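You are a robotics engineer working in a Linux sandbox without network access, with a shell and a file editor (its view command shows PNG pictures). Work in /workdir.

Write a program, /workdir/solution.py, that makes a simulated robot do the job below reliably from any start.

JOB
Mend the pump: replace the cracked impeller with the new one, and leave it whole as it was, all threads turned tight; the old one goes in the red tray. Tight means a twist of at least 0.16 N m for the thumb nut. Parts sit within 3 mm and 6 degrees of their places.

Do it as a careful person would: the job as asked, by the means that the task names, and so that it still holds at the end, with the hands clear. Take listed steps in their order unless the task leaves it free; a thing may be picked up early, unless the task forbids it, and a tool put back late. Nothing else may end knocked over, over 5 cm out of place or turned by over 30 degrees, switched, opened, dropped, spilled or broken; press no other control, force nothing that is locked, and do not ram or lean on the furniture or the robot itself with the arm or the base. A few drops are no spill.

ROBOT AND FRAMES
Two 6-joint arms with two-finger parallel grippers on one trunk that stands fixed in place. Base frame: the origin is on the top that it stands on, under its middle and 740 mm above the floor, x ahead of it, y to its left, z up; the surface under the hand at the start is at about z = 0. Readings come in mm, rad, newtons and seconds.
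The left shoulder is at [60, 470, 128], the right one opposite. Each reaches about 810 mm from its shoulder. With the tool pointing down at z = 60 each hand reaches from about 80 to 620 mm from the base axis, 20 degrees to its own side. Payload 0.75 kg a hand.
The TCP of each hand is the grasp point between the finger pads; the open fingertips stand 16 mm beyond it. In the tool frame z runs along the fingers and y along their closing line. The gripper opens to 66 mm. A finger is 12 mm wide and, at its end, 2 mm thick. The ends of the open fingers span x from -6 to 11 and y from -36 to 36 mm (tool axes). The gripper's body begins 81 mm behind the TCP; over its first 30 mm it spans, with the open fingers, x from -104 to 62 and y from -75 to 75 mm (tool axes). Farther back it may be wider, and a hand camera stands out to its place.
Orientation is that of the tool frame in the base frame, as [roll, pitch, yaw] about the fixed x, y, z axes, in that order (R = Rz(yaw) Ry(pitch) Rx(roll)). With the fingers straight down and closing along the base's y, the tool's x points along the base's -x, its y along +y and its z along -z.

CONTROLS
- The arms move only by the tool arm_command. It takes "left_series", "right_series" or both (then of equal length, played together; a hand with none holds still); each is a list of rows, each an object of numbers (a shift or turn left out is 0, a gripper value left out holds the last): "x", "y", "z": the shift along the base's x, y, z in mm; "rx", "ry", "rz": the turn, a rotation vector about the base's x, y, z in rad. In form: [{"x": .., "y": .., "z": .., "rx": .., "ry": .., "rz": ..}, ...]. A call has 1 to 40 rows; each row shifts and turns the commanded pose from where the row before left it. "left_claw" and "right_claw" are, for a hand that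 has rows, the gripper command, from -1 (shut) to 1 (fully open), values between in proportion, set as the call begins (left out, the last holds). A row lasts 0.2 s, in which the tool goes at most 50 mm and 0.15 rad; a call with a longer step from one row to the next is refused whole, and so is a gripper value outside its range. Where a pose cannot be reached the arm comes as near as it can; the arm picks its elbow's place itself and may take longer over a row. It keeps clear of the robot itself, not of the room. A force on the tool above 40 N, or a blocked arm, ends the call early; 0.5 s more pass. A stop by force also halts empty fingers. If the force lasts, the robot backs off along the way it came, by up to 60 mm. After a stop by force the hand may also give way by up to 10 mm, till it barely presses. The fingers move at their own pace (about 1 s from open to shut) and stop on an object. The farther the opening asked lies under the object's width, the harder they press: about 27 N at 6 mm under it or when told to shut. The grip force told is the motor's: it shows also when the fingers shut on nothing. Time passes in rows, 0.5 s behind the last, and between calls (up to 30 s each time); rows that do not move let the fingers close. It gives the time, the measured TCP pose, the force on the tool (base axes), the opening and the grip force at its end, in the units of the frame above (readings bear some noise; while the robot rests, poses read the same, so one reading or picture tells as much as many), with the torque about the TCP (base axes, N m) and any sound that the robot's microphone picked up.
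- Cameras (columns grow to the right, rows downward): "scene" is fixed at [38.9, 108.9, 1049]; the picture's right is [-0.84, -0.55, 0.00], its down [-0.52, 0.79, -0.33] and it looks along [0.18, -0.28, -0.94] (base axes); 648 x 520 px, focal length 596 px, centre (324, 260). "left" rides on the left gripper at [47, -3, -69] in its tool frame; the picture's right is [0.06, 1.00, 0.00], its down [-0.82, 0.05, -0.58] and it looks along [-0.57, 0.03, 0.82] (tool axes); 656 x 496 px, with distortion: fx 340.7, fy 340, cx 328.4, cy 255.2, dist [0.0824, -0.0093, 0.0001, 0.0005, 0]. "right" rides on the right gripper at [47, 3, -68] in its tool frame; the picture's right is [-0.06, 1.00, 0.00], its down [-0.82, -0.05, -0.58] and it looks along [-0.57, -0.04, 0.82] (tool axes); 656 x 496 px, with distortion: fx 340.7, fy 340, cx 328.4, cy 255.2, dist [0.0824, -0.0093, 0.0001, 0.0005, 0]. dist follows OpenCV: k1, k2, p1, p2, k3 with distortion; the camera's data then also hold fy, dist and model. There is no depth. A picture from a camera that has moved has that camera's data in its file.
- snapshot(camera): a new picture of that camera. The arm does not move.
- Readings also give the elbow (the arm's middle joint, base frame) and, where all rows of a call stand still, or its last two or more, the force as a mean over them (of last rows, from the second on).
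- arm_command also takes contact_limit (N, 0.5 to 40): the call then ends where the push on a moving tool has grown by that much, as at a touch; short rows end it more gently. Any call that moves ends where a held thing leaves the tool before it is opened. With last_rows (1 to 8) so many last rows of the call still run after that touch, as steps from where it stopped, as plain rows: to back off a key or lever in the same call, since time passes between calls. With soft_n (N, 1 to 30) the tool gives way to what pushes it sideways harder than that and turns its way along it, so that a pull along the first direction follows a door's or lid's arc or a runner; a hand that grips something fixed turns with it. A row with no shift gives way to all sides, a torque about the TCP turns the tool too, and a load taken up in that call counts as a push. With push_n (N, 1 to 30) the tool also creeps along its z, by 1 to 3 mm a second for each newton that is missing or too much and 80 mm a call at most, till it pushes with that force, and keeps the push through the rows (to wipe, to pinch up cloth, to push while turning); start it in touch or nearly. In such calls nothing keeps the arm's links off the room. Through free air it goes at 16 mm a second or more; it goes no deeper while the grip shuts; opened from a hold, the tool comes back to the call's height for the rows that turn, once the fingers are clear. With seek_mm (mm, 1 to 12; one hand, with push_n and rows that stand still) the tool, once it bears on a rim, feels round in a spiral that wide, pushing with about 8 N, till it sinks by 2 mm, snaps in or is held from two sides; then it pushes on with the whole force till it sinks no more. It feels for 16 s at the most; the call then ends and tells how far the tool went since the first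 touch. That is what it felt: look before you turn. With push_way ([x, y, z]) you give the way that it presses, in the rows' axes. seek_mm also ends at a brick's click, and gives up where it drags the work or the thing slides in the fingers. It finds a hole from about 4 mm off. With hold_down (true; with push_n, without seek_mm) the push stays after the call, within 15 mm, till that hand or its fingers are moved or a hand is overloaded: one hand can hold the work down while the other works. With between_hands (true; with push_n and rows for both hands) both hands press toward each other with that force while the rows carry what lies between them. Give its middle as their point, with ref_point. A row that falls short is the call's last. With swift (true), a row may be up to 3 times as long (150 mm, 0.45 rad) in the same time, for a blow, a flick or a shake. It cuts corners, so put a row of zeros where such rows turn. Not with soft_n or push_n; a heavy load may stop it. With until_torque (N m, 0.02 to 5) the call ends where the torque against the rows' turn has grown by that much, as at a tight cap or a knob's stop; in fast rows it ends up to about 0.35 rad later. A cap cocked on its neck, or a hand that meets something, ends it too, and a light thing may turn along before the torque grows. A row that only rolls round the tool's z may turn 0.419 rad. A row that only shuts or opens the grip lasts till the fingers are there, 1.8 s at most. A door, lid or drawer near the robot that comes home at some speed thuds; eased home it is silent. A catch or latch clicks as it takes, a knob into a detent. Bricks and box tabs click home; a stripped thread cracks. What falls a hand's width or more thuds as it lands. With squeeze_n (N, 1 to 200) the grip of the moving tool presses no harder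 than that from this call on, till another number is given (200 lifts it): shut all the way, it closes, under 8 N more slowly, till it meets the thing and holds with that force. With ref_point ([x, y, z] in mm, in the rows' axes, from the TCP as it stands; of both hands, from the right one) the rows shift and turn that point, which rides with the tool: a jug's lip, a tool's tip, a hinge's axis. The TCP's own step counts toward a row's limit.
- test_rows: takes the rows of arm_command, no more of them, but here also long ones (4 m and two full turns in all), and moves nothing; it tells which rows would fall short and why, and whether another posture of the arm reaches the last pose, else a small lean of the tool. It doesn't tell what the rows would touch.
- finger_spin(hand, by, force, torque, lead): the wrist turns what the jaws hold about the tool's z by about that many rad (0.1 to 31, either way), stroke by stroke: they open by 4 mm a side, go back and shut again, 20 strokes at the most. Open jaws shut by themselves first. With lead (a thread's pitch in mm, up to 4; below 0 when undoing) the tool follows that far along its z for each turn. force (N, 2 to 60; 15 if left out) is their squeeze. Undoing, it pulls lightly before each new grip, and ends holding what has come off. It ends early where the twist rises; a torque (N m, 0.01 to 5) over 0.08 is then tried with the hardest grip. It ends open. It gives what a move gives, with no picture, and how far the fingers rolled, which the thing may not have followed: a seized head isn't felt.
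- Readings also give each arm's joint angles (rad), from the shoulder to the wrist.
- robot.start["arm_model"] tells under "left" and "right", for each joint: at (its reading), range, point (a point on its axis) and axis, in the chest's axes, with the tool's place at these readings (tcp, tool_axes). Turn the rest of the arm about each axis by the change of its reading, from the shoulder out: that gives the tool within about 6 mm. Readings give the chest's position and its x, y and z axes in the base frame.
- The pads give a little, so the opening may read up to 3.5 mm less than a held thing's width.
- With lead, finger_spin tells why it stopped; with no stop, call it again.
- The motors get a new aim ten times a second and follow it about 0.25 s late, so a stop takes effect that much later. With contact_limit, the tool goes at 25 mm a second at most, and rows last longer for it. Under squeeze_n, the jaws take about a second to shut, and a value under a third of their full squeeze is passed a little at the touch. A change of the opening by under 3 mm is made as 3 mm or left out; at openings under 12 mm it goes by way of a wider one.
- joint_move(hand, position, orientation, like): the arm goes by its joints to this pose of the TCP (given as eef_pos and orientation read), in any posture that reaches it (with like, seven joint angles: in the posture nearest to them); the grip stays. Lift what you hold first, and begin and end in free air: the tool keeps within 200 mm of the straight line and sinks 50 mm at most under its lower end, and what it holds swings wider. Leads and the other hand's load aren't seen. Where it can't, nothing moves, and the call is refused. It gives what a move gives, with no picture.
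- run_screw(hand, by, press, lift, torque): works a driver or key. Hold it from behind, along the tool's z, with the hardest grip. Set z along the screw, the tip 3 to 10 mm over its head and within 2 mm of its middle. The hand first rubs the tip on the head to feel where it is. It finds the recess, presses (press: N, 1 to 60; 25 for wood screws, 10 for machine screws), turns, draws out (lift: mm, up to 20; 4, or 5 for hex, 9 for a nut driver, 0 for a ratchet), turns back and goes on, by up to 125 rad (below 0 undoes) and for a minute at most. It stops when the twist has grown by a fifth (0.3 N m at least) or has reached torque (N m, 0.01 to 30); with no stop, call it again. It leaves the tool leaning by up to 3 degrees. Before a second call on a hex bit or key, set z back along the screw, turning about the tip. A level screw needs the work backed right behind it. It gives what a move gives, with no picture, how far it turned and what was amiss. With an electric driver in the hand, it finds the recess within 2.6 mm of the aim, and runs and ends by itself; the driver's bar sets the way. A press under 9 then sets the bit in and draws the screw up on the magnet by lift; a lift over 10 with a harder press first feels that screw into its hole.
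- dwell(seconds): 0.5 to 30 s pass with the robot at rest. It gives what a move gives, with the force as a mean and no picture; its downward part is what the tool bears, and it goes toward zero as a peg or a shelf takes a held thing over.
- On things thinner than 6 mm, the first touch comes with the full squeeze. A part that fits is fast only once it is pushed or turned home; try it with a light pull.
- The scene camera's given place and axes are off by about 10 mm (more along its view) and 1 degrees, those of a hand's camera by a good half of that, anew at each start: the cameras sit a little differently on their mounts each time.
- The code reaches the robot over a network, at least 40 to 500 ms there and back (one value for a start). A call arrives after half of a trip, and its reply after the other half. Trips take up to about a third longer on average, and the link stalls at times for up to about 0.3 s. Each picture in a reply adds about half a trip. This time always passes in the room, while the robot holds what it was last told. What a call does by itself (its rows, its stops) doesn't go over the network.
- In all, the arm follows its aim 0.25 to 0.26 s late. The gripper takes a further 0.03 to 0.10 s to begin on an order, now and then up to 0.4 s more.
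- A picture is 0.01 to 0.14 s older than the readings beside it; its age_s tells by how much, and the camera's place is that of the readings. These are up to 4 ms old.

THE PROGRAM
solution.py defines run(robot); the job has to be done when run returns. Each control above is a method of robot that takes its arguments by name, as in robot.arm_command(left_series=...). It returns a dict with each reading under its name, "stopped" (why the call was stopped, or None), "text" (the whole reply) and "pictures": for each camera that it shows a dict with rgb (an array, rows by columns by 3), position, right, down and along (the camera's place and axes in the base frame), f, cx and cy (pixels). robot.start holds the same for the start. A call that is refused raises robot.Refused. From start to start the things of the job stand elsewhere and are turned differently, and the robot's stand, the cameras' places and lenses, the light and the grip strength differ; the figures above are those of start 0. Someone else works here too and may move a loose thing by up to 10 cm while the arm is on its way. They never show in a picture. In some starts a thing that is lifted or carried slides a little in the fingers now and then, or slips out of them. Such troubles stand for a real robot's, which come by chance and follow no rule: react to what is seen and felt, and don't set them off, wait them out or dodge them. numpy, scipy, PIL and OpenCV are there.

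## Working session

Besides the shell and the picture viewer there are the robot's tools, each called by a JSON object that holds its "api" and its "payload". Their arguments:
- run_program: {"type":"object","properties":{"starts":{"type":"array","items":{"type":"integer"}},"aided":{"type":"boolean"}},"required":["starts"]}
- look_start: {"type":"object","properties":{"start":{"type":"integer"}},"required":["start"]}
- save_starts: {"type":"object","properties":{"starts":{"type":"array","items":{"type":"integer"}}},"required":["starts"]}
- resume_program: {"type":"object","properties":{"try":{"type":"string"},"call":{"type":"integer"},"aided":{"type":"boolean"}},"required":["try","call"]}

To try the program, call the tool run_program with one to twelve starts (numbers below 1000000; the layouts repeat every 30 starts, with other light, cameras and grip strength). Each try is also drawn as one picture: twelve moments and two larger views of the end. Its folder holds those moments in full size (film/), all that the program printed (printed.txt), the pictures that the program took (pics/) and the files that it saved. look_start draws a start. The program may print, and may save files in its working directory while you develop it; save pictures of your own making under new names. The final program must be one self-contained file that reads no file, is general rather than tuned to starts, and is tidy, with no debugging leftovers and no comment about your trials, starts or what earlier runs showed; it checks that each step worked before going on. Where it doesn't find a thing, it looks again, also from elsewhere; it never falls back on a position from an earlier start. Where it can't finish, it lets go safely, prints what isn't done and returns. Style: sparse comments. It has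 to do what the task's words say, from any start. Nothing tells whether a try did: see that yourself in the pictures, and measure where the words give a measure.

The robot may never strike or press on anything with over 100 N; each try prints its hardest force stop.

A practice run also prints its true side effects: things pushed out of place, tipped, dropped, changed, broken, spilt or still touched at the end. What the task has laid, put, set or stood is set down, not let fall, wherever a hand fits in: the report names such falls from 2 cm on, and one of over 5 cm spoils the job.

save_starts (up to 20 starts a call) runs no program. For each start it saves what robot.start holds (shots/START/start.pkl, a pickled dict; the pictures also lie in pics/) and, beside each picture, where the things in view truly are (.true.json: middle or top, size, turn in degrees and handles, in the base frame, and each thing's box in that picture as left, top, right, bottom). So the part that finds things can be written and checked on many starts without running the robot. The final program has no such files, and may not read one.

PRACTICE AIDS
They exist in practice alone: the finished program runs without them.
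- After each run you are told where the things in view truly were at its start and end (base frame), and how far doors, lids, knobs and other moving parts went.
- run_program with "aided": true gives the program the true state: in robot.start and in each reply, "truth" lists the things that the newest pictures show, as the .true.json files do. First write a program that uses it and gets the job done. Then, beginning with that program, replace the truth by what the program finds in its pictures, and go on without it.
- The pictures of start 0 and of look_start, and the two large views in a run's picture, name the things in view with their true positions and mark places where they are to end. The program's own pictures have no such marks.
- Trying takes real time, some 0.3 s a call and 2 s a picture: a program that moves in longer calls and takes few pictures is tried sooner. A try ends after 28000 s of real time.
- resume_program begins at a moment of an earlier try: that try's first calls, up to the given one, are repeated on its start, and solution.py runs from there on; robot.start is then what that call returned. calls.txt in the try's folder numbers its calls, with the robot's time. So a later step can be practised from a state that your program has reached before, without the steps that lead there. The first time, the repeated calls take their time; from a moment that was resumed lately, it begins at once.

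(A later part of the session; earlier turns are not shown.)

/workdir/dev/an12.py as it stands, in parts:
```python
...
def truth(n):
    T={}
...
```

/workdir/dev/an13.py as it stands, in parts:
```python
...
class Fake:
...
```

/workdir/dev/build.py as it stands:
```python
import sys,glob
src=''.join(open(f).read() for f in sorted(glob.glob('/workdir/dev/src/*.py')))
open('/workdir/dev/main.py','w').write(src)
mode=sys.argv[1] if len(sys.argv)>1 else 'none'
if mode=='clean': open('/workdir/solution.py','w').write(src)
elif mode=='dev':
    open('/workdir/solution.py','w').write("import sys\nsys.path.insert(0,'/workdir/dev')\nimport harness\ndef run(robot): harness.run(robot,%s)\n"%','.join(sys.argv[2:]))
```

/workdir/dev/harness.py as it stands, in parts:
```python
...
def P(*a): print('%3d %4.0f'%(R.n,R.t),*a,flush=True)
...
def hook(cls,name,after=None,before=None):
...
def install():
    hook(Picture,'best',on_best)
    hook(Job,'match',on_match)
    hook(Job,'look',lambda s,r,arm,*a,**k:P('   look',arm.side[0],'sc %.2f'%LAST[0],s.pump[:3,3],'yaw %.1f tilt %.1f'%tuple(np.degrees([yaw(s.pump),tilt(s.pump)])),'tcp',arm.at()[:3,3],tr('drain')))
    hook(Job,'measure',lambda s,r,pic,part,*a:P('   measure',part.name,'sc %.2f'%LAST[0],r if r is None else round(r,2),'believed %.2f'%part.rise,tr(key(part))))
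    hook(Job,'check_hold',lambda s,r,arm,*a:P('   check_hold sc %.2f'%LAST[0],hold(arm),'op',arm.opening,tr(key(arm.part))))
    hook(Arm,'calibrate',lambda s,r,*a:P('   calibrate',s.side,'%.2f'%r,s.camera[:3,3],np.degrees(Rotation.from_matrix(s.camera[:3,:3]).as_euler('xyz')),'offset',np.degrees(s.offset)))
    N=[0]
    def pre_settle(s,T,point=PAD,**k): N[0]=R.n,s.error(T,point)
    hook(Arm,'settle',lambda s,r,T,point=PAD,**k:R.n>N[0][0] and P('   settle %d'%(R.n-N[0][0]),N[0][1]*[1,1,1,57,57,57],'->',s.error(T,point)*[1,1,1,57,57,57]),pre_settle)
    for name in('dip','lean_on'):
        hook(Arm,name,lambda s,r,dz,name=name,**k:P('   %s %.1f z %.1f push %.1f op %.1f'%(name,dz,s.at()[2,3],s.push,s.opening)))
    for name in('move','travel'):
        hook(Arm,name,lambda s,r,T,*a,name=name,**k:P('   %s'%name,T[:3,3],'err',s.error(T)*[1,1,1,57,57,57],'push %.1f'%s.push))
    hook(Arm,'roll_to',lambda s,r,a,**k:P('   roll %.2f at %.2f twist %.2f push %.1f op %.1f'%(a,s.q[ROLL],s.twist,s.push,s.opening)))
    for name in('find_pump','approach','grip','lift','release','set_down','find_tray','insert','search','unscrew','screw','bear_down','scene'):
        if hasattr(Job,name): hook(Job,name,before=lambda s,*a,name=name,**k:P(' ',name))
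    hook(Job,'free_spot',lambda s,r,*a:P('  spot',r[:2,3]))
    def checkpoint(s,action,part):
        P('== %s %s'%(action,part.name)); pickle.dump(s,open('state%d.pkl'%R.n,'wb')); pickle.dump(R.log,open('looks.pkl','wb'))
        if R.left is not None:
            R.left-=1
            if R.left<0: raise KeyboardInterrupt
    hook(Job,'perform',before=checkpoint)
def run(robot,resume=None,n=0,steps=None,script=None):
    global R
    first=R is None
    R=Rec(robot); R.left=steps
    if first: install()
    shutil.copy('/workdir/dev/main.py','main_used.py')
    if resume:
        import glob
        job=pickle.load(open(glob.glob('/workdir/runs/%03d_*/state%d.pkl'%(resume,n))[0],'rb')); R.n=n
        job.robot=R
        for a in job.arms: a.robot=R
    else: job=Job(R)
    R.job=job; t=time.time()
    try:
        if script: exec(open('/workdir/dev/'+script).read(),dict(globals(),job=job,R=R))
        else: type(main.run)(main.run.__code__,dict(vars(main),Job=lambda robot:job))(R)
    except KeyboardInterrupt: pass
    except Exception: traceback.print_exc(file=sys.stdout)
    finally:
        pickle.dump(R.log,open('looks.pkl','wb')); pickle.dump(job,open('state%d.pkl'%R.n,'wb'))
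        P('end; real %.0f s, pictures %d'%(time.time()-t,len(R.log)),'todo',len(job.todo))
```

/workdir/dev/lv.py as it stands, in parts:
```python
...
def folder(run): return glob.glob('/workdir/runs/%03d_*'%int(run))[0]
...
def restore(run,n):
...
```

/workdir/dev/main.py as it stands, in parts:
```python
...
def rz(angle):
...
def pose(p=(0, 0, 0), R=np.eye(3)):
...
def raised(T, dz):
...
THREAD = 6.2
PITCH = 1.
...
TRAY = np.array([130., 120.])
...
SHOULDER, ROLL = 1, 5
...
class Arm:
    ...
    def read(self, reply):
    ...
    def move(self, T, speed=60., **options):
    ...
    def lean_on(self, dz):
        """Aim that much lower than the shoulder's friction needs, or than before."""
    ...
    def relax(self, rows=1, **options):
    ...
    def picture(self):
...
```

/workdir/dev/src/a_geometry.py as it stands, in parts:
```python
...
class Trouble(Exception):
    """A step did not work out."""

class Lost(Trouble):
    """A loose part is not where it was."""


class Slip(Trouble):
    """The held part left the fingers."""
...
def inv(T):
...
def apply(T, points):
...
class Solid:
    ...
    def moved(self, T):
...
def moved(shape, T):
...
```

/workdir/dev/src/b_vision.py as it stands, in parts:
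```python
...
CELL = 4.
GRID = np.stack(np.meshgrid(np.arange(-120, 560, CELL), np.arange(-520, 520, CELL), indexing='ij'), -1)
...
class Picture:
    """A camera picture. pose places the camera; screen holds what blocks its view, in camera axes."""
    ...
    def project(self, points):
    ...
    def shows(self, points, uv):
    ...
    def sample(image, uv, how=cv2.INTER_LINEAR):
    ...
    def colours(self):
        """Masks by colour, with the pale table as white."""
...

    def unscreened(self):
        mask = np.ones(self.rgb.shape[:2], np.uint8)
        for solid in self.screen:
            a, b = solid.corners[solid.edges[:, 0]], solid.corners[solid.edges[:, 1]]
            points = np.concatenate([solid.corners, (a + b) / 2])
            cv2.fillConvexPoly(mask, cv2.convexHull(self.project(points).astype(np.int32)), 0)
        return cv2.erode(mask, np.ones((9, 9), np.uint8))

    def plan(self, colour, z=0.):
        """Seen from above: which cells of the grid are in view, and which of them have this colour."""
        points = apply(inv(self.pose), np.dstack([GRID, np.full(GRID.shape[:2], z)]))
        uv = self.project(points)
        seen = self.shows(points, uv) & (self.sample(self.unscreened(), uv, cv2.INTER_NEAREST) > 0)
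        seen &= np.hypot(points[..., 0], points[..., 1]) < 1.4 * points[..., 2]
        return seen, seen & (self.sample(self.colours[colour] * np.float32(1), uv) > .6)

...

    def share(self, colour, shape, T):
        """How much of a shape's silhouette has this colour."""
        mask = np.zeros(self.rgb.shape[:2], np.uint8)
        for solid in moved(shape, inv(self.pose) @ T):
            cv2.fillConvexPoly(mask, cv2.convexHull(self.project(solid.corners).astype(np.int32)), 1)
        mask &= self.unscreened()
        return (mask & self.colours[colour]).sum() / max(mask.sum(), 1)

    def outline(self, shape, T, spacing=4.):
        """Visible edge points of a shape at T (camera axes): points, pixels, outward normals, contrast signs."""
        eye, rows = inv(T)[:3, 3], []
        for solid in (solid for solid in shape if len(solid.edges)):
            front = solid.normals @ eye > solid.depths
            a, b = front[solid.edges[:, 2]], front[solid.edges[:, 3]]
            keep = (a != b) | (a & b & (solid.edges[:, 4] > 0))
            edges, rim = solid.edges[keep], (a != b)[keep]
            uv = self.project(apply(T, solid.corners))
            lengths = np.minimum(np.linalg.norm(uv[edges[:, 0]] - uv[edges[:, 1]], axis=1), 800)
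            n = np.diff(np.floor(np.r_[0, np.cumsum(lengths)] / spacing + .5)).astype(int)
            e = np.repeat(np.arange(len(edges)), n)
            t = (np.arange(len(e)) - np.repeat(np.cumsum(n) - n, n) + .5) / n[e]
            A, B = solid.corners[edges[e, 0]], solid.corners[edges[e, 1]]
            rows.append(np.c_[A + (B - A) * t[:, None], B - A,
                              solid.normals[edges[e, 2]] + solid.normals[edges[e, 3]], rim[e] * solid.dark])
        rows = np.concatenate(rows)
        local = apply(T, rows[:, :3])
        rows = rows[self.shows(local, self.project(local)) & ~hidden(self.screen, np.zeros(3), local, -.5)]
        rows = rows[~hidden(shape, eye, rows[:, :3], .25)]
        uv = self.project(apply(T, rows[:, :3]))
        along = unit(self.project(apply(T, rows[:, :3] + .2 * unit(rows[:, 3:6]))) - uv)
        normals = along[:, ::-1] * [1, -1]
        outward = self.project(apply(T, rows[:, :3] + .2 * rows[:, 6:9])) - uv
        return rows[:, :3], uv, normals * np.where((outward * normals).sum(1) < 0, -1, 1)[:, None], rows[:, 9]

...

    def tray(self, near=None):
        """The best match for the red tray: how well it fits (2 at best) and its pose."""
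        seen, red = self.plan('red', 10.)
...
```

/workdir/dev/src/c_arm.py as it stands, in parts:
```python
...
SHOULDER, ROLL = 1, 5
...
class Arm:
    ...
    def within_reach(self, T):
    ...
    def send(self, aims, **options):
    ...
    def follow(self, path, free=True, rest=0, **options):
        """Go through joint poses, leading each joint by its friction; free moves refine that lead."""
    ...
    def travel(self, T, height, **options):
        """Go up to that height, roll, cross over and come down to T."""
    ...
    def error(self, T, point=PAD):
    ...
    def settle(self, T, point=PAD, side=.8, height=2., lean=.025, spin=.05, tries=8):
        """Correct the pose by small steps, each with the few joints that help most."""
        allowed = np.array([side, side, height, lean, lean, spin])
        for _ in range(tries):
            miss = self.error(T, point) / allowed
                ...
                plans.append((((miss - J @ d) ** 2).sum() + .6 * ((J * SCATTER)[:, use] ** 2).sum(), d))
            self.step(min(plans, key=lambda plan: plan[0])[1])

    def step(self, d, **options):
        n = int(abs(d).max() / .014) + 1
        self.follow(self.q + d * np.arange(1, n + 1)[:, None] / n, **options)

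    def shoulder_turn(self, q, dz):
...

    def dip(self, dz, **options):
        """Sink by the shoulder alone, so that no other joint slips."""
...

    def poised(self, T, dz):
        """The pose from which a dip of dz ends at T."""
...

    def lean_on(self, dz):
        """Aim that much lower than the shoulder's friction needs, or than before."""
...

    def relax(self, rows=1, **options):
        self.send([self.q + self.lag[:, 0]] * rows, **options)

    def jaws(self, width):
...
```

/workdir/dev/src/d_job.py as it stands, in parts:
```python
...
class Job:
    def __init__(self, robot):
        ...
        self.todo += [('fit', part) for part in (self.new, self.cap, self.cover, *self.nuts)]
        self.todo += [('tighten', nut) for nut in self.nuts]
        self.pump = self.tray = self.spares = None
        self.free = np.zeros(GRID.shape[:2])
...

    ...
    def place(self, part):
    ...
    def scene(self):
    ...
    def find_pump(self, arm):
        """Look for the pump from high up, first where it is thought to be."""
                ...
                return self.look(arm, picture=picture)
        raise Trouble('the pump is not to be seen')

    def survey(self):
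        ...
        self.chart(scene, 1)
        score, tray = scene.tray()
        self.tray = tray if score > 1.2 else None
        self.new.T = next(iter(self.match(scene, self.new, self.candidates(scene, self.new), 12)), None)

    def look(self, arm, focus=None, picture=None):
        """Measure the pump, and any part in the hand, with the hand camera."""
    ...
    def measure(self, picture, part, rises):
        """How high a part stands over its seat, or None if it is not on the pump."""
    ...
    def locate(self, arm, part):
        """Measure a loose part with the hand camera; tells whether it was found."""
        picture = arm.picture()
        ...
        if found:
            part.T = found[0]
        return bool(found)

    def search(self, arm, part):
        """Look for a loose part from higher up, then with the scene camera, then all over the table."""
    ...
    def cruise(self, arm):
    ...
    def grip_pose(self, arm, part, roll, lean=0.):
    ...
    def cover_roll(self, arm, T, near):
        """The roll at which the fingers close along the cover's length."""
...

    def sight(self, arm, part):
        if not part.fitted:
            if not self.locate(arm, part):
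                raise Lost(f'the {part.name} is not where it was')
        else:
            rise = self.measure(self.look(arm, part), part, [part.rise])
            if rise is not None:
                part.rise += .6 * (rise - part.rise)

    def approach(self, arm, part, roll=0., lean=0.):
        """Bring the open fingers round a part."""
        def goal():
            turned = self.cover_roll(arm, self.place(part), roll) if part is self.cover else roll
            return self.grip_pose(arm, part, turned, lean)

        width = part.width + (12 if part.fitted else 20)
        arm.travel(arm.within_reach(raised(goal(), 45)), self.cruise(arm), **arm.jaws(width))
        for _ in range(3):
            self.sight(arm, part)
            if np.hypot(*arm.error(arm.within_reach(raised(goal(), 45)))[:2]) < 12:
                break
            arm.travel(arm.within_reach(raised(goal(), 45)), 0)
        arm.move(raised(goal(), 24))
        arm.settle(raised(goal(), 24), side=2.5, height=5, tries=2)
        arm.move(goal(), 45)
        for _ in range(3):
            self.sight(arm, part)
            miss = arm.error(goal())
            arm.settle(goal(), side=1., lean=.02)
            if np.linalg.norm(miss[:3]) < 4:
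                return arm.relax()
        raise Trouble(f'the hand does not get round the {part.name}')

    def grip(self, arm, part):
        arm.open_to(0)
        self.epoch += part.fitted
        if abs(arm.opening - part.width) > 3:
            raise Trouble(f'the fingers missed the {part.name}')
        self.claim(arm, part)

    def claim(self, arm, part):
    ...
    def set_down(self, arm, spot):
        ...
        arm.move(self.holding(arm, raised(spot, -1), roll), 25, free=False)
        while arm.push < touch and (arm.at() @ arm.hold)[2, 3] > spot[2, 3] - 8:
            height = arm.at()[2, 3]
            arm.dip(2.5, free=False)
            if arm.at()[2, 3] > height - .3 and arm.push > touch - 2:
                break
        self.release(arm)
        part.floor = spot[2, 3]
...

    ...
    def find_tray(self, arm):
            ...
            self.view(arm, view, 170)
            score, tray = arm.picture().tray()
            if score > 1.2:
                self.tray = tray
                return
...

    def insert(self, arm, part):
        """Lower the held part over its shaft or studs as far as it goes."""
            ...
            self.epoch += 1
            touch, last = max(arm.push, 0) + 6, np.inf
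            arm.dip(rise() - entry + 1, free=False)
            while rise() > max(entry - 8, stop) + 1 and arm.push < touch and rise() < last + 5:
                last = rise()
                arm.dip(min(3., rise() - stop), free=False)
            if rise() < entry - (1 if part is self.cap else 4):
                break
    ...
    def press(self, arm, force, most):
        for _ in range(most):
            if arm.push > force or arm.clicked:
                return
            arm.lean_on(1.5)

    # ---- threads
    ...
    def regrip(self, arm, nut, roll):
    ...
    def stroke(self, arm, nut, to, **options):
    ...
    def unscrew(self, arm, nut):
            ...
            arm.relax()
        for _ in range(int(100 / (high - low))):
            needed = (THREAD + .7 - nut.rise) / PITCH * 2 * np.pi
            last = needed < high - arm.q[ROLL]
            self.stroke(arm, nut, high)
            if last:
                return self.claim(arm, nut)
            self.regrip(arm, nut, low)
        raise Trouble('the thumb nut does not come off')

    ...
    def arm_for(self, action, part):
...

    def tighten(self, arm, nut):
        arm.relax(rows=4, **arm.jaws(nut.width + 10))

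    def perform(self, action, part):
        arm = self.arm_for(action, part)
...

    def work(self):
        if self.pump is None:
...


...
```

View /workdir/dev/a.png

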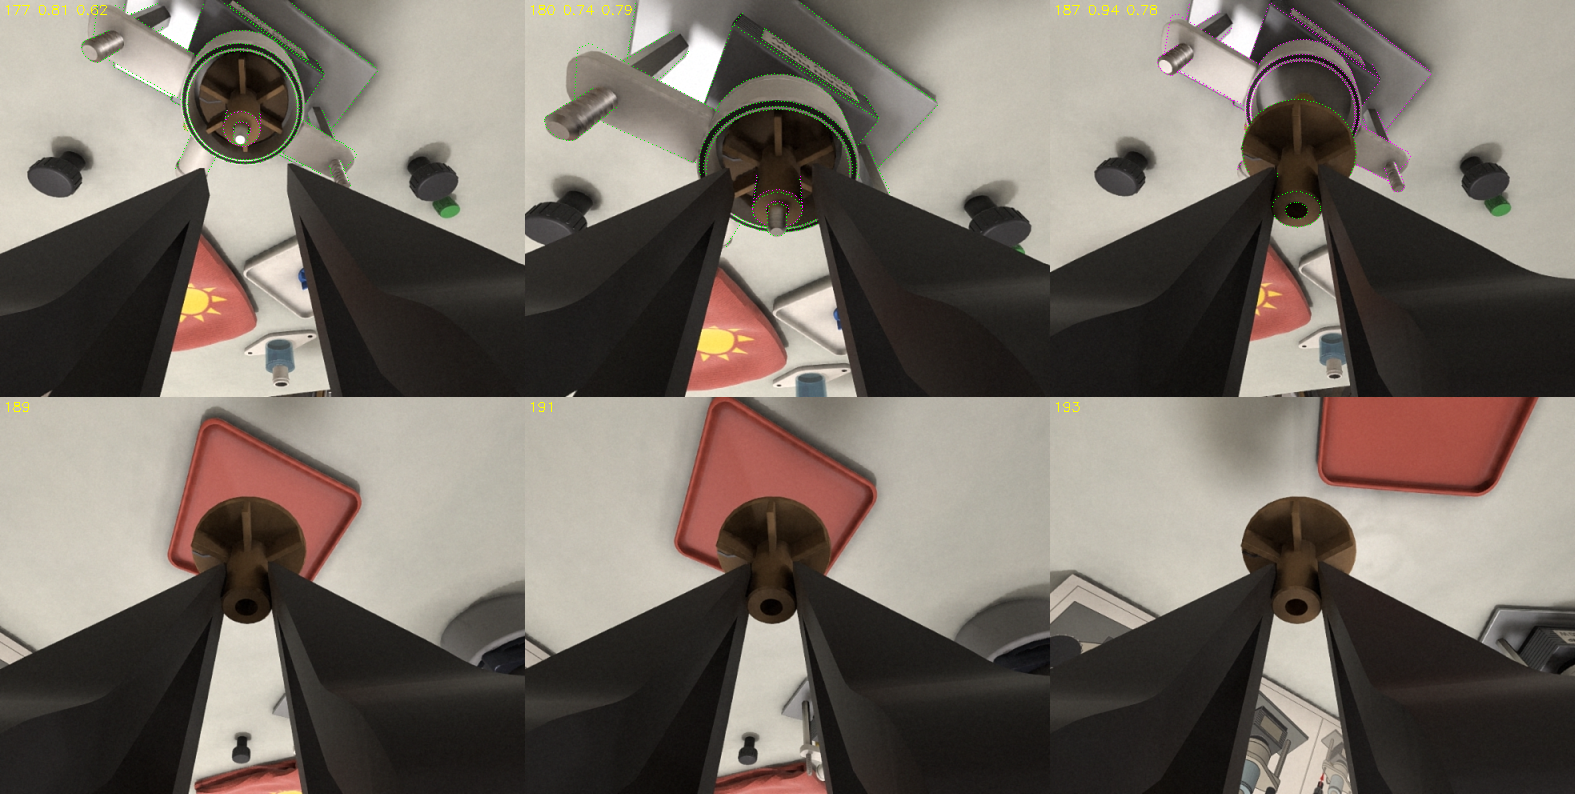

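```bash
cd /workdir && python - <<'E'
p='/workdir/dev/src/b_vision.py'; s=open(p).read()
a=s.index("    def tray(self")
s=s[:a]+'''    def tray(self):
        """Where the red tray is, if enough of it is in view: a red rectangle of its size with none around."""
        seen, red = self.plan('red', 10.)
        cells, best = np.moveaxis(np.mgrid[-30:31, -30:31], 0, -1) * CELL, (1.3, None)

        def mean(image, mask):
            return cv2.filter2D(np.float32(image), -1, np.float32(mask / mask.sum()), borderType=cv2.BORDER_CONSTANT)

        for angle in np.radians(np.arange(0, 180, 10)):
            beyond = (abs(cells @ rz(angle)[:2, :2]) - TRAY / 2).max(2)
            inside, band = beyond < -3, (beyond > 3) & (beyond < 18)
            score = sum(mean(np.where(good, 1, -2 * seen), mask) / (.85 * mean(seen, mask) + .15)
                        for good, mask in ((red, inside), (seen & ~red, band)))
            score *= (mean(red, inside) > .4) & (mean(seen, band) > .4)
            at = np.unravel_index(score.argmax(), score.shape)
            if score[at] > best[0]:
                best = score[at], pose([*GRID[at], 0], rz(angle))
        return best[1]
'''
open(p,'w').write(s)
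p='/workdir/dev/src/d_job.py'; s=open(p).read()
s=s.replace('''        score, tray = scene.tray()
        self.tray = tray if score > 1.2 else None
''','''        self.tray = scene.tray()
''')
s=s.replace('''            score, tray = arm.picture().tray()
            if score > 1.2:
''','''            tray = arm.picture().tray()
            if tray is not None:
''')
s=s.replace('''        for _ in range(most):
            if arm.push > force or arm.clicked:
                return
            arm.lean_on(1.5)
''','''        for _ in range(most):
            if arm.push > force or arm.clicked:
                return
            arm.lean_on(np.clip((force + 1 - arm.push) / 1.8, 1.5, 5))
''')
s=s.replace('''        for _ in range(int(100 / (high - low))):
            needed = (THREAD + .7 - nut.rise) / PITCH * 2 * np.pi
            last = needed < high - arm.q[ROLL]
            self.stroke(arm, nut, high)
            if last:
                return self.claim(arm, nut)
            self.regrip(arm, nut, low)
''','''        spare = 0.
        for _ in range(int(100 / (high - low))):
            spare += (high - arm.q[ROLL]) * (nut.rise > THREAD - .55)
            self.stroke(arm, nut, high)
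            if spare > 5:
                gripped, spare = arm.at(), 0.
                arm.move(raised(gripped, 5), 20, free=False)
                rise = self.measure(self.look(arm, nut), nut, [THREAD, THREAD + 3, THREAD + 6])
                if rise is not None and rise > THREAD + 1.2:
                    nut.rise = rise
                    return self.claim(arm, nut)
                arm.move(gripped, 20, free=False)
                arm.relax()
            self.regrip(arm, nut, low)
''')
open(p,'w').write(s)
E
python dev/build.py dev resume=17 n=174; python - <<'E'
import sys;sys.path.insert(0,'/workdir/dev')
from lv import *
for n in (3,189,191,193,195,6,14,177):
    job,arm,pic,l=restore(17,n); T=pic.tray(); print(n,None if T is None else T[:2,3])
from an13 import Fake,truth
for n in range(40):
    p=Picture(Fake(n).start['pictures']['scene']); T=p.tray(); t=truth(n)['red tray']; print(n,None if T is None else (T[:2,3]-t.get('centre',t.get('top'))[:2]).astype(int),end='; ')
E
```

```text
3 [ 144. -224.]
189 None
191 [ 160. -228.]
193 [ 164. -228.]
195 None
6 [ 164. -244.]
14 None
177 None
0 [13 16]; 1 [  0 -10]; 2 [-11 -12]; 3 [-25  -3]; 4 [10  6]; 5 [257 431]; 6 [9 4]; 7 [ 0 12]; 8 [-17  15]; 9 [ 7 -7]; 10 [-17 -25]; 11 [-12  23]; 12 [-7  1]; 13 [  2 -14]; 14 [-11 -11]; 15 [13 14]; 16 [ 10 -23]; 17 [-3 23]; 18 [  0 -44]; 19 [  8 -14]; 20 [-30   6]; 21 [-16 -16]; 22 [-10 -21]; 23 [0 0]; 24 [15 21]; 25 [9 6]; 26 None; 27 [ -2 -16]; 28 [ 5 19]; 29 [19  0]; 30 [ 21 -24]; 31 [ 8 18]; 32 [-15   0]; 33 [-13   1]; 34 [-6  2]; 35 [ 1 -9]; 36 [-7  8]; 37 [-8 -4]; 38 [ 3 11]; 39 [-26 -15]; 
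```

{"api": "resume_program", "payload": {"try": "017_start3", "call": 174, "aided": true}}

```text
start 3: the program ran to its end; ended at 475 s after 66 calls; force stops 1, the hardest at 42 N; side effects: pump nut0 is still touched; picture: runs/018_start3/film.png
truly, at the start (base frame, mm): drain pump middle [207.0, 58.0, 49.0], turned -49.0 degrees; new impeller middle [206.0, 281.0, 20.0], turned -162.0 degrees; pump cover middle [203.0, 55.0, 100.0], turned -49.0 degrees; shaft cap middle [203.0, 55.0, 96.0], turned -49.0 degrees; thumb nut middle [169.0, 94.0, 93.0], turned -49.0 degrees; thumb nut middle [237.0, 15.0, 93.0], turned -49.0 degrees; red tray top [169.0, -221.0, 4.0], turned -51.0 degrees; pump leaflet middle [555.0, -123.0, 133.0], turned -89.0 degrees; small red t-shirt middle [396.0, 254.0, 11.0], its own corners (two of the hem, then the upper outer ends) [[505.0, 281.0, 12.0], [505.0, 207.0, 8.0], [426.0, 188.0, 9.0], [424.0, 319.0, 11.0]], the middle of its top edge [508.0, 259.0, 8.0], 27% lying open; spares tray middle [206.0, 281.0, 7.0], turned -72.0 degrees; red tray middle [169.0, -221.0, 7.0], turned -51.0 degrees
truly, at the end (base frame, mm): drain pump middle [207.0, 59.0, 49.0], turned -49.0 degrees; new impeller middle [203.0, 55.0, 73.0], turned 179.0 degrees; pump cover middle [297.0, 434.0, 28.0], turned 12.0 degrees; shaft cap middle [80.0, 216.0, 7.0], turned -64.0 degrees; thumb nut middle [55.0, 202.0, 17.0], turned 179.0 degrees; thumb nut middle [353.0, 75.0, 16.0], turned 97.0 degrees; cracked impeller middle [165.0, -222.0, 20.0], turned -56.0 degrees; red tray top [169.0, -221.0, 4.0], turned -51.0 degrees; spares tray middle [206.0, 281.0, 7.0], turned -72.0 degrees; small red t-shirt middle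 [396.0, 254.0, 11.0], its own corners (two of the hem, then the upper outer ends) [[505.0, 281.0, 12.0], [505.0, 207.0, 8.0], [426.0, 188.0, 9.0], [424.0, 319.0, 11.0]], the middle of its top edge [508.0, 259.0, 8.0], 27% lying open; red tray middle [169.0, -221.0, 7.0], turned -51.0 degrees
  0.4]
208  433    check_hold sc 0.94 hold [ 0.8  0.2 35.1] tilt -0.8 op 13.0 new_imp[203,56,118]/-180/2
208  433    look l sc 0.85 [193.7  55.4  -0.4] yaw -50.4 tilt 0.7 tcp [194.3  54.3 137.3] drain_p[207,59,49]/-49/0
209  436    dip 6.6 z 130.3 push 1.1 op 13.0
210  436    dip 3.0 z 130.2 push 2.1 op 13.0
211  438    dip 3.0 z 129.7 push 0.4 op 13.0
212  439    dip 3.0 z 129.5 push 1.8 op 13.0
213  440    dip 3.0 z 128.9 push 1.4 op 13.0
214  441    dip 3.0 z 128.5 push 0.8 op 13.0
215  442    dip 3.0 z 128.3 push 0.9 op 13.0
216  443    dip 3.0 z 127.9 push 1.1 op 13.0
217  444    dip 3.0 z 127.8 push 2.1 op 13.0
218  445    dip 3.0 z 127.4 push 1.2 op 13.0
219  446    dip 3.0 z 127.2 push 1.4 op 13.0
220  447    dip 3.0 z 127.0 push 0.4 op 13.0
221  448    dip 3.0 z 126.6 push 0.7 op 13.0
222  449    dip 3.0 z 126.1 push 1.1 op 13.0
223  450    dip 3.0 z 125.9 push 0.8 op 13.0
224  452    dip 3.0 z 125.8 push 1.1 op 13.0
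225  453    dip 3.0 z 125.5 push 0.5 op 13.0
226  454    dip 3.0 z 125.3 push 0.0 op 13.0
227  455    dip 3.0 z 125.2 push 0.2 op 13.0
228  456    dip 3.0 z 125.0 push 0.6 op 13.0
229  457    dip 3.0 z 124.9 push 0.3 op 13.0
230  458    dip 3.0 z 124.7 push 0.5 op 13.0
231  459    dip 3.0 z 124.6 push 1.2 op 13.0
232  462    move [194.4  54.   92.2] err [ 0.4 -0.1 -1.3  0.3  0.  -0. ] push 1.6
233  463    lean_on 3.6 z 92.0 push 8.1 op 13.0
233  463   release
235  467    move [194.4  53.8 112.6] err [ 0.1 -0.9  0.4  0.2  0.1 -0. ] push -3.2
236  467    look l sc 0.78 [193.9  55.   -0.1] yaw -50.2 tilt 0.4 tcp [194.2  54.6 112.2] drain_p[207,59,49]/-49/0
236  467    measure new impeller sc 0.75 0.4 believed 0.00 new_imp[203,55,73]/179/0
236  467 == fit shaft cap
236  467   approach
237  471    travel [ 72.8 215.7  62.5] err [-0.6  0.9 -1.5  0.8  0.3  0.2] push 1.8
238  471    match shaft cap [ 72.3 215.3  -1.3] yaw -65 sc 0.95 share 0.82 shaft_c[80,216,7]/-64/0
239  474    move [ 72.3 215.3  41.7] err [ 0.5  1.6 -4.5  0.8 -0.2  0.3] push 20.2
240  475 !! arm_command ["left joints allow a turn about the tool's z of: [2.967, -2.967]", 'stops so far: 1, the hardest at 42 N', 'stopped in row 4 (left hand): the force on the tool passed its limit at 42 N (the readings are from after the stop); the commanded pose is now the measured one']
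Stopped: the left arm was stopped. Not done: fit the shaft cap, fit the cover, fit the thumb nut, fit the thumb nut, tighten the thumb nut, tighten the thumb nut
240  475 end; real 143 s, pictures 13 todo 6
```

```bash
cd /workdir && cut -c1-175 runs/018_start3/printed.txt | sed -n '14,62p'; python dev/lv.py 18 3 .8 203-240; python - <<'E'
import sys;sys.path.insert(0,'/workdir/dev')
from lv import *
for n in (174,236):
    job=pickle.load(open(folder(18)+'/state%d.pkl'%n,'rb'))
    for a in job.arms: print(np.degrees(a.lag.T).round(2).tolist(),np.degrees(a.offset))
E
```

```text
184  392    look r sc 0.81 [193.4  48.5  -0.3] yaw -48.1 tilt 0.3 tcp [193.1  47.2 138.9] drain_p[207,59,49]/-49/0
184  392   find_tray
185  398    travel [ 146.8 -263.3  170. ] err [-0.3  1.2 -6.2 -1.3  0.9 -0.4] push 0.5
186  398   set_down
187  401    travel [ 159.2 -230.    61.9] err [ 0.2  0.  -0.5 -0.3 -0.3  0.2] push 1.8
188  401    check_hold sc 0.94 hold [ 2.2 -0.2 36. ] tilt -7.0 op 13.6 cracked[167,-223,41]/-57/1
189  403    move [ 159.2 -230.    48. ] err [-0.7  0.1 -0.2 -0.2  0.1  0.4] push 2.4
190  405    move [ 159.2 -230.    39. ] err [ 1.2 -1.2 -2.1 -0.2 -0.2 -0.1] push 9.3
190  405   release
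192  408    move [ 157.5 -228.8   75.7] err [-0.6 -1.7 -4.9 -0.8  0.2  0.2] push -2.5
193  408    match cracked impeller [ 158.4 -227.2    5.4] yaw -55 sc 0.82 share 0.95 cracked[165,-222,20]/-56/0
193  408 == fit new impeller
194  411   approach
195  415    travel [198.8 274.   83.9] err [ 0.4 -0.3 -0.7 -0.2 -0.2  0.6] push 1.9
196  415    match new impeller [198.1 281.    3.1] yaw -0 sc 0.81 share 0.94 new_imp[206,281,20]/-162/0
197  417    move [197.9 280.9  62. ] err [-0.4 -0.1  0.5 -0.2 -0.2  0.5] push 2.2
198  419    move [197.9 280.9  38. ] err [-0.3  0.6 -0.1 -0.2 -0.3  0.4] push 3.1
199  419    match new impeller [197.7 280.4   3.1] yaw -0 sc 0.80 share 0.99 new_imp[206,281,20]/-162/0
200  421   grip
201  423   lift
202  425    move [198.1 280.1  63. ] err [-0.5  0.7 -1.6  0.5  0.4 -0. ] push -2.6
203  425    check_hold sc 0.96 hold [ 0.4  0.3 35.2] tilt -0.4 op 13.0 new_imp[206,281,47]/-162/1
203  425   insert
204  430    travel [193.2  48.9 156.9] err [ 0.8 -0.2  3.4 -0.5 -0.6  0.4] push -1.4
205  430    check_hold sc 0.95 hold [ 0.7  0.2 35.1] tilt -0.7 op 13.0 new_imp[201,51,134]/180/1
205  430    look l sc 0.88 [194.2  55.3  -0.3] yaw -50.5 tilt 0.5 tcp [192.5  49.  153.6] drain_p[207,59,49]/-49/0
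206  432    move [194.2  54.3 138.8] err [ 0.6 -0.8  2.9 -0.5 -0.2  0.4] push 0.7
207  433    settle 1 [ 0.7 -1.   2.9 -0.5 -0.2  0.4] -> [-0.1 -0.1  1.5  0.1  0.   0.4]
208  433    check_hold sc 0.94 hold [ 0.8  0.2 35.1] tilt -0.8 op 13.0 new_imp[203,56,118]/-180/2
208  433    look l sc 0.85 [193.7  55.4  -0.4] yaw -50.4 tilt 0.7 tcp [194.3  54.3 137.3] drain_p[207,59,49]/-49/0
209  436    dip 6.6 z 130.3 push 1.1 op 13.0
210  436    dip 3.0 z 130.2 push 2.1 op 13.0
211  438    dip 3.0 z 129.7 push 0.4 op 13.0
212  439    dip 3.0 z 129.5 push 1.8 op 13.0
213  440    dip 3.0 z 128.9 push 1.4 op 13.0
214  441    dip 3.0 z 128.5 push 0.8 op 13.0
215  442    dip 3.0 z 128.3 push 0.9 op 13.0
216  443    dip 3.0 z 127.9 push 1.1 op 13.0
217  444    dip 3.0 z 127.8 push 2.1 op 13.0
218  445    dip 3.0 z 127.4 push 1.2 op 13.0
219  446    dip 3.0 z 127.2 push 1.4 op 13.0
220  447    dip 3.0 z 127.0 push 0.4 op 13.0
221  448    dip 3.0 z 126.6 push 0.7 op 13.0
222  449    dip 3.0 z 126.1 push 1.1 op 13.0
223  450    dip 3.0 z 125.9 push 0.8 op 13.0
224  452    dip 3.0 z 125.8 push 1.1 op 13.0
225  453    dip 3.0 z 125.5 push 0.5 op 13.0
226  454    dip 3.0 z 125.3 push 0.0 op 13.0
227  455    dip 3.0 z 125.2 push 0.2 op 13.0
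[[-0.11, -0.73, -0.51, 0.17, 0.28, -0.58], [0.14, 1.02, 0.49, 0.25, 0.28, 0.23]] [-0.  -0.3  0.5  1.3  1.7  1.8]
[[-0.02, -1.3, -0.37, 0.07, -0.08, 0.04], [0.14, 1.07, 0.55, 0.33, 0.35, 0.27]] [ 0.   0.8 -1.5  0.9  1.5  0.8]
[[-0.0, -1.34, -0.43, 0.01, 0.0, -0.43], [0.14, 1.0, 0.51, 0.24, 0.3, 0.23]] [ 0.  -0.3  0.5  1.3  1.6  1.8]
[[0.02, -0.88, -0.38, 0.06, -0.01, 0.01], [0.15, 1.11, 0.46, 0.27, 0.24, 0.23]] [ 0.   0.4 -0.9  1.1  1.1  0.7]
```

View /workdir/dev/a.png

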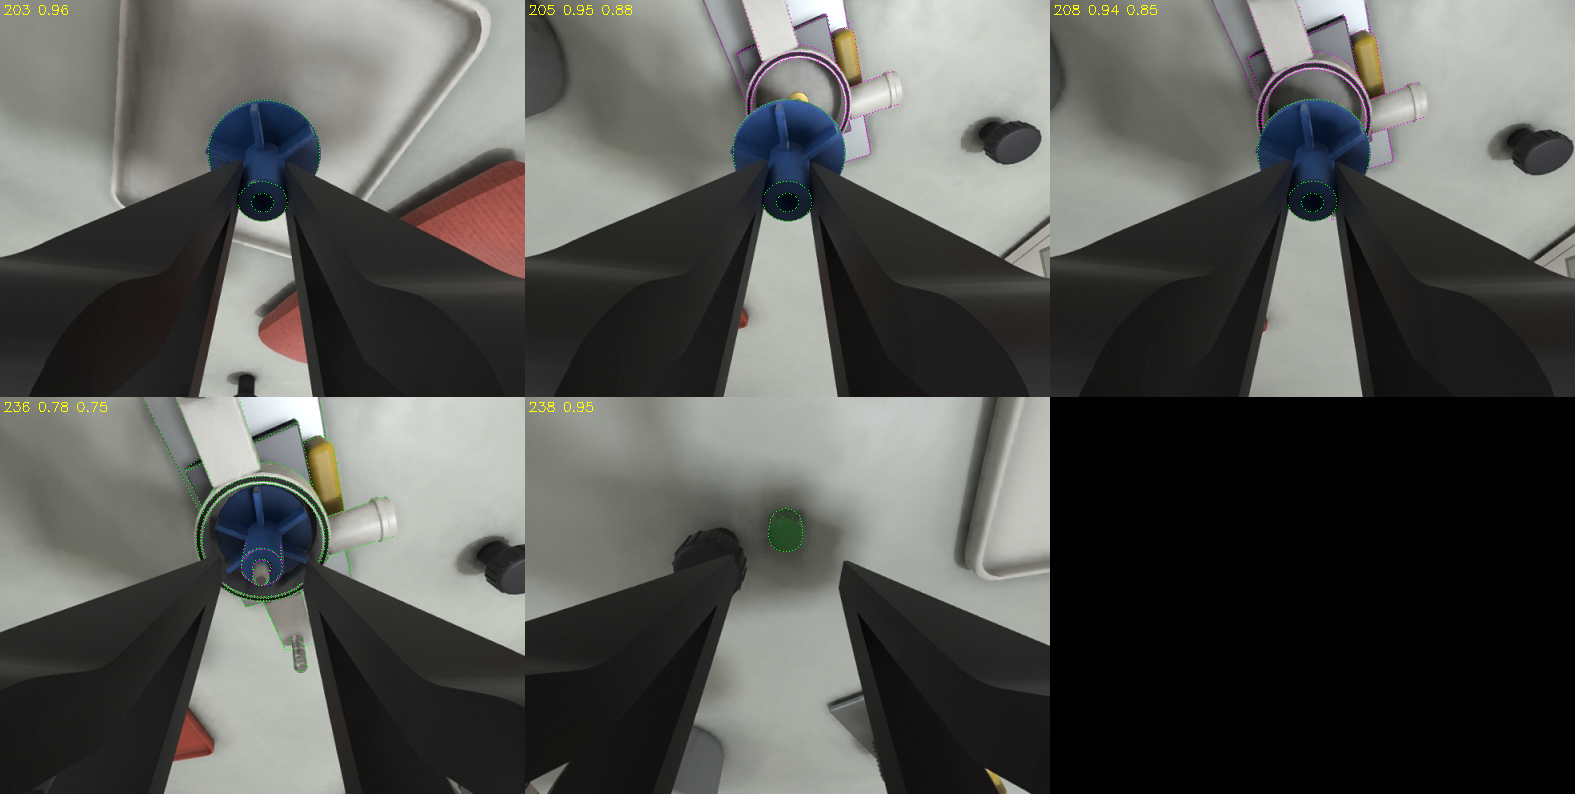

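```bash
cd /workdir && python - <<'E'
p='/workdir/dev/src/b_vision.py'; s=open(p).read()
a=s.index("    def share(self"); b=s.index("    def outline(self")
s=s[:a]+'''    def share(self, colour, shape, T):
        """How much of a shape's silhouette has this colour."""
        mask = self.silhouette(moved(shape, inv(self.pose) @ T)) & self.unscreened
        return (mask & self.colours[colour]).sum() / max(mask.sum(), 1)

    def clutter(self, points, shape):
        """The shares of these points that are seen against something other than table or shape, and unseen."""
        known = cv2.dilate(self.silhouette(moved(shape, inv(self.pose))), np.ones((15, 15), np.uint8))
        points = apply(inv(self.pose), points)[None]
        uv = self.project(points)
        seen = self.shows(points, uv) & (self.sample(self.unscreened & ~known, uv, cv2.INTER_NEAREST) > 0)
        return np.mean(seen & (self.sample(self.colours['table'], uv, cv2.INTER_NEAREST) == 0)), np.mean(~seen)

'''+s[b:]
a=s.index("    def unscreened(self"); b=s.index("    def plan(self")
s=s[:a]+'''    def silhouette(self, shape):
        mask = np.zeros(self.rgb.shape[:2], np.uint8)
        for solid in shape:
            points = np.r_[solid.corners, solid.corners[solid.edges[:, :2]].mean(1)]
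            cv2.fillConvexPoly(mask, cv2.convexHull(self.project(points).astype(np.int32)), 1)
        return mask

    @property
    def unscreened(self):
        return cv2.erode(1 - self.silhouette(self.screen), np.ones((9, 9), np.uint8))

'''+s[b:]
s=s.replace("self.unscreened()","self.unscreened")
open(p,'w').write(s)

p='/workdir/dev/src/c_arm.py'; s=open(p).read()
a=s.index("    def dip(self"); b=s.index("    def poised(self")
s=s[:a]+'''    def dip(self, dz):
        """Sink or press by the shoulder alone, so that no other joint slips."""
        down = self.shoulder_turn(self.q, -dz)
        slack = self.q[SHOULDER] + self.lag[SHOULDER] @ [1, np.sign(down[SHOULDER])] - self.aim[SHOULDER]
        taut = self.aim + np.eye(6)[SHOULDER] * slack * (slack * down[SHOULDER] > 0)
        n = int(dz / 4) + 1
        self.send([taut + down * k / n for k in range(1, n + 1)])

'''+s[b:]
a=s.index("    def lean_on(self"); b=s.index("    def relax(self")
s=s[:a]+s[b:]
s=s.replace('''        allowed = np.array([side, side, height, lean, lean, spin])
''','''        allowed, stuck = np.array([side, side, height, lean, lean, spin]), np.zeros(6)
''')
s=s.replace('''            self.step(min(plans, key=lambda plan: plan[0])[1])

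    def step(self, d, **options):
        n = int(abs(d).max() / .014) + 1
        self.follow(self.q + d * np.arange(1, n + 1)[:, None] / n, **options)
''','''            start, d = self.q, min(plans, key=lambda plan: plan[0])[1]
            d += stuck * (stuck * d > 0)
            n = int(abs(d).max() / .014) + 1
            self.follow(start + d * np.arange(1, n + 1)[:, None] / n)
            stuck = .5 * d * (abs(self.q - start) < .3 * abs(d))
''')
open(p,'w').write(s)

p='/workdir/dev/src/d_job.py'; s=open(p).read()
s=s.replace("arm.lean_on(","arm.dip(")
s=s.replace('''        """Measure a loose part with the hand camera; tells whether it was found."""''','''        """Measure a loose part with the hand camera; returns the picture if it shows the part."""''')
s=s.replace('''            part.T = found[0]
        return bool(found)''','''            part.T = found[0]
            return picture''')
a=s.index("    def sight(self"); b=s.index("    def grip(self")
s=s[:a]+'''    def sight(self, arm, part):
        """Measure the part that the hand is about to grip."""
        if not part.fitted:
            picture = self.locate(arm, part)
            if not picture:
                raise Trouble(f'the {part.name} is not where it was')
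            return picture
        picture = self.look(arm, part)
        rise = self.measure(picture, part, [part.rise])
        if rise is not None:
            part.rise += .6 * (rise - part.rise)
        return picture

    def roomy_roll(self, arm, picture, part):
        """The roll at which the fingers come down clear of whatever stands beside a round part."""
        points = np.array([(x, side * (arm.opening / 2 + y), 16 - back) for back in (0, 8, 16, 24) for side in (-1, 1)
                           for x in np.linspace(-4 - .36 * back, 10 + .2 * back, 4) for y in (0, 2 + .22 * back, 4 + .45 * back)])
        costs = {}
        for roll in (0, .4, -.4, .8, -.8, 1.2, -1.2, 1.57, -1.57):
            blocked, unseen = picture.clutter(apply(self.grip_pose(arm, part, roll), points), moved(part.shape, part.T))
            costs[roll] = blocked + .15 * unseen + .05 * abs(roll)
            if roll == 0 and blocked < .03:
                break
        return min(costs, key=costs.get)

    def approach(self, arm, part, roll=0., lean=0.):
        """Bring the open fingers round a part."""
        def goal():
            turned = self.cover_roll(arm, self.place(part), roll) if part is self.cover else roll
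            return self.grip_pose(arm, part, turned, lean)

        def above():
            return arm.within_reach(raised(goal(), 45 if part.fitted else 85 - part.grip / 2))

        arm.travel(above(), self.cruise(arm), **arm.jaws(part.width + 13))
        for again in range(3):
            picture = self.sight(arm, part)
            if not (part.fitted or part is self.cover or lean > .04 or roll):
                roll = self.roomy_roll(arm, picture, part)
            miss = arm.error(above())
            if np.hypot(*miss[:2]) < 12 and abs(miss[5]) < .3:
                break
            arm.travel(above(), 0)
        arm.move(raised(goal(), 24))
        arm.settle(raised(goal(), 24), side=2.5, height=5, tries=2)
        arm.move(goal(), 25, contact_limit=14)
        for _ in range(3):
            self.sight(arm, part)
            miss = arm.error(goal())
            if np.hypot(*miss[:2]) > 7:
                break
            arm.settle(goal(), side=1., lean=.02)
            if np.linalg.norm(miss[:3]) < 4:
                return arm.relax()
        raise Trouble(f'the hand does not get round the {part.name}')

'''+s[b:]
s=s.replace('''        while arm.push < touch and (arm.at() @ arm.hold)[2, 3] > spot[2, 3] - 8:
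            height = arm.at()[2, 3]
            arm.dip(2.5, free=False)
            if arm.at()[2, 3] > height - .3 and arm.push > touch - 2:
                break
''','''        self.press(arm, touch, 4)
''')
s=s.replace("raise Lost(","raise Trouble(")
s=s.replace('''            touch, last = max(arm.push, 0) + 6, np.inf
            arm.dip(rise() - entry + 1, free=False)
            while rise() > max(entry - 8, stop) + 1 and arm.push < touch and rise() < last + 5:
                last = rise()
                arm.dip(min(3., rise() - stop), free=False)
''','''            touch = max(arm.push, 0) + 6
            arm.dip(rise() - entry + 1)
            for _ in range(8):
                if rise() < max(entry - 6, stop + 1) or arm.push > touch:
                    break
                arm.dip(2.5)
''')
a=s.index("    def perform(self"); b=s.index("    def work(self")
s=s[:a]+'''    def recover(self, arm, part):
        """After a trouble: get clear, then find the pump and the part anew."""
        if arm.part and abs(arm.opening - part.width) > 4:
            arm.part, part.T = None, arm.at() @ arm.hold
        if not arm.part:
            arm.relax(rows=4, **arm.jaws(max(part.width + 10, arm.opening)))
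        arm.move(arm.within_reach(raised(arm.at(), max(self.cruise(arm) - arm.at()[2, 3], 10))), 50, free=False)
        if part.fitted or arm.part:
            self.find_pump(arm)
        else:
            self.search(arm, part)

    def perform(self, action, part):
        for tries_left in range(4, -1, -1):
            arm = self.arm_for(action, part)
            try:
                getattr(self, action.replace(' ', '_'))(arm, part)
                break
            except Trouble as trouble:
                if not tries_left:
                    raise
                print(f'Trying again: {trouble}.')
                self.recover(arm, part)
        if part in self.nuts and part.fitted:
            arm.relax(rows=4, **arm.jaws(part.width + 10))
            arm.move(raised(arm.at(), 30), 45)

'''+s[b:]
s=s.replace('''        self.todo += [('tighten', nut) for nut in self.nuts]
''','')
a=s.index("    def tighten(self"); b=s.index("    def recover(self")
s=s[:a]+s[b:]
open(p,'w').write(s)
p='/workdir/dev/src/a_geometry.py'; s=open(p).read()
s=s.replace('''class Lost(Trouble):
    """A loose part is not where it was."""


''','')
open(p,'w').write(s)
p='/workdir/dev/harness.py'; s=open(p).read()
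s=s.replace("in('dip','lean_on')","in('dip',)")
s=s.replace("    hook(Job,'free_spot'","    hook(Job,'roomy_roll',lambda s,r,*a:P('   roomy',r))\n    hook(Job,'free_spot'")
s=s.replace("        job.robot=R\n","        job.robot=R; job.todo=[t for t in job.todo if t[0]!='tighten']\n")
open(p,'w').write(s)
E
python dev/build.py dev resume=18 n=236; head -3 runs/018_start3/calls.txt; tail -2 runs/018_start3/calls.txt
```

```text
1 1.9 s joint_move
2 4.1 s joint_move
3 4.4 s snapshot
239 473.7 s arm_command
240 475.2 s arm_command
```

{"api": "resume_program", "payload": {"try": "018_start3", "call": 236, "aided": true}}

```text
start 3: the program ran to its end; ended at 580 s after 71 calls; force stops 1, the hardest at 40 N; side effects: pump clip is still touched; pump impeller does not stay where it was left; pump clip does not stay where it was left; picture: runs/019_start3/film.png
truly, at the start (base frame, mm): drain pump middle [207.0, 58.0, 49.0], turned -49.0 degrees; new impeller middle [206.0, 281.0, 20.0], turned -162.0 degrees; pump cover middle [203.0, 55.0, 100.0], turned -49.0 degrees; shaft cap middle [203.0, 55.0, 96.0], turned -49.0 degrees; thumb nut middle [169.0, 94.0, 93.0], turned -49.0 degrees; thumb nut middle [237.0, 15.0, 93.0], turned -49.0 degrees; red tray top [169.0, -221.0, 4.0], turned -51.0 degrees; pump leaflet middle [555.0, -123.0, 133.0], turned -89.0 degrees; small red t-shirt middle [396.0, 254.0, 11.0], its own corners (two of the hem, then the upper outer ends) [[505.0, 281.0, 12.0], [505.0, 207.0, 8.0], [426.0, 188.0, 9.0], [424.0, 319.0, 11.0]], the middle of its top edge [508.0, 259.0, 8.0], 27% lying open; spares tray middle [206.0, 281.0, 7.0], turned -72.0 degrees; red tray middle [169.0, -221.0, 7.0], turned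 -51.0 degrees
truly, at the end (base frame, mm): drain pump middle [516.0, 58.0, 56.0], turned -9.0 degrees; new impeller middle [515.0, 54.0, 80.0], turned -143.0 degrees; pump cover middle [297.0, 434.0, 28.0], turned 12.0 degrees; shaft cap middle [515.0, 56.0, 103.0], turned 61.0 degrees; thumb nut middle [51.0, 203.0, 16.0], turned -178.0 degrees; thumb nut middle [353.0, 75.0, 16.0], turned 97.0 degrees; cracked impeller middle [165.0, -222.0, 20.0], turned -56.0 degrees; red tray top [169.0, -221.0, 4.0], turned -51.0 degrees; pump leaflet middle [631.0, -163.0, 133.0], turned -110.0 degrees; small red t-shirt middle [396.0, 254.0, 11.0], its own corners (two of the hem, then the upper outer ends) [[505.0, 281.0, 12.0], [505.0, 207.0, 8.0], [426.0, 188.0, 9.0], [424.0, 319.0, 11.0]], the middle of its top edge [508.0, 259.0, 8.0], 27% lying open; red tray middle [169.0, -221.0, 7.0], turned -51.0 degrees; spares tray middle [206.0, 281.0, 7.0], turned -72.0 degrees
 540    look l sc 0.82 [194.   54.2   0.3] yaw -49.9 tilt 0.5 tcp [194.8  53.  111.2] drain_p[207,59,49]/-49/0
288  540    measure shaft cap sc 0.93 -0.64 believed -0.09 shaft_c[203,56,96]/21/0
290  544    settle 2 [-1.5  0.5 -3.3  0.7  0.2  0.2] -> [-0.8 -0.6 -0.9  0.3 -0.   0.3]
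291  545   grip
292  546   lift
293  548    move [193.5  53.8 124. ] err [-0.  -0.6  5.9 -0.8 -0.2 -0. ] push -10.6
294  548    check_hold sc 0.97 hold [-0.6 -0.  20.5] tilt -0.1 op 13.9 shaft_c[203,56,105]/21/1
294  548    look l sc 0.83 [193.5  55.3   9.2] yaw -49.9 tilt 0.9 tcp [193.6  53.9 117.9] drain_p[206,60,58]/-49/1
294  548   insert
295  551    travel [193.3  54.1 151.7] err [-1.2 -0.2 11.  -1.6 -0.5  0.4] push -10.1
296  551    check_hold sc 1.00 hold [-0.7  0.1 21.9] tilt -8.3 op 13.9 shaft_c[203,56,128]/21/2
Trying again: the pump is not where it was.
297  553    move [194.6  54.  150.7] err [ 0.   0.   2.9 -0.2 -0.1  0. ] push -11.1
297  553   find_pump
298  556    travel [178.3 102.9 250. ] err [-1.9  3.9  6.1 -1.  -0.1  0. ] push -9.5
299  556    calibrate left 0.76 [ 45.5  -2.5 -61.4] [-34.7  -0.2  86.6] offset [-0.  -0.   0.2  1.4  1.7  1.8]
300  561    travel [185.8  47.9 250. ] err [-0.3  2.9  4.8 -0.7 -0.4  0.2] push -11.1
301  561    calibrate left 0.76 [ 45.6  -2.4 -61.4] [-34.8  -0.3  86.6] offset [-0.  -0.   0.2  1.4  1.7  1.8]
302  567    travel [154.2 187.4 250. ] err [-2.3  1.7 -0.5  0.1  0.1  0.3] push -6.3
303  567    calibrate left 0.77 [ 45.5  -2.5 -61.3] [-34.7  -0.3  86.6] offset [-0.  -0.   0.2  1.4  1.7  1.8]
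303  567    check_hold sc 1.00 hold [-0.9  0.1 22.2] tilt -8.1 op 13.9 shaft_c[164,188,238]/22/0
303  567    look l sc 0.88 [525.5  36.3  -3. ] yaw -179.8 tilt 0.2 tcp [157.5 183.2 251.8] drain_p[168,191,191]/-48/0
303  567   insert
304  575    travel [522.2  39.3 140.9] err [ 5.5 -0.4 11.7 -0.9 -1.2  0.2] push -6.8
305  575    check_hold sc 1.00 hold [ 1.1  0.1 20.9] tilt -8.5 op 13.9 shaft_c[529,42,119]/56/10
Trying again: the pump is not where it was.
306  578    move [517.   39.5 139.3] err [ 0.8 -1.7  9.4 -0.6 -0.7 -0.3] push -9.3
306  578   find_pump
307  580 !! arm_command ["left joints allow a turn about the tool's z of: [2.967, -2.967]", 'stops so far: 2, the hardest at 40 N', 'stopped in row 6 (left hand): the arm was blocked; the commanded pose is now the measured one']
Stopped: the left arm was stopped. Not done: fit the shaft cap, fit the cover, fit the thumb nut, fit the thumb nut
307  580 end; real 126 s, pictures 15 todo 4
```

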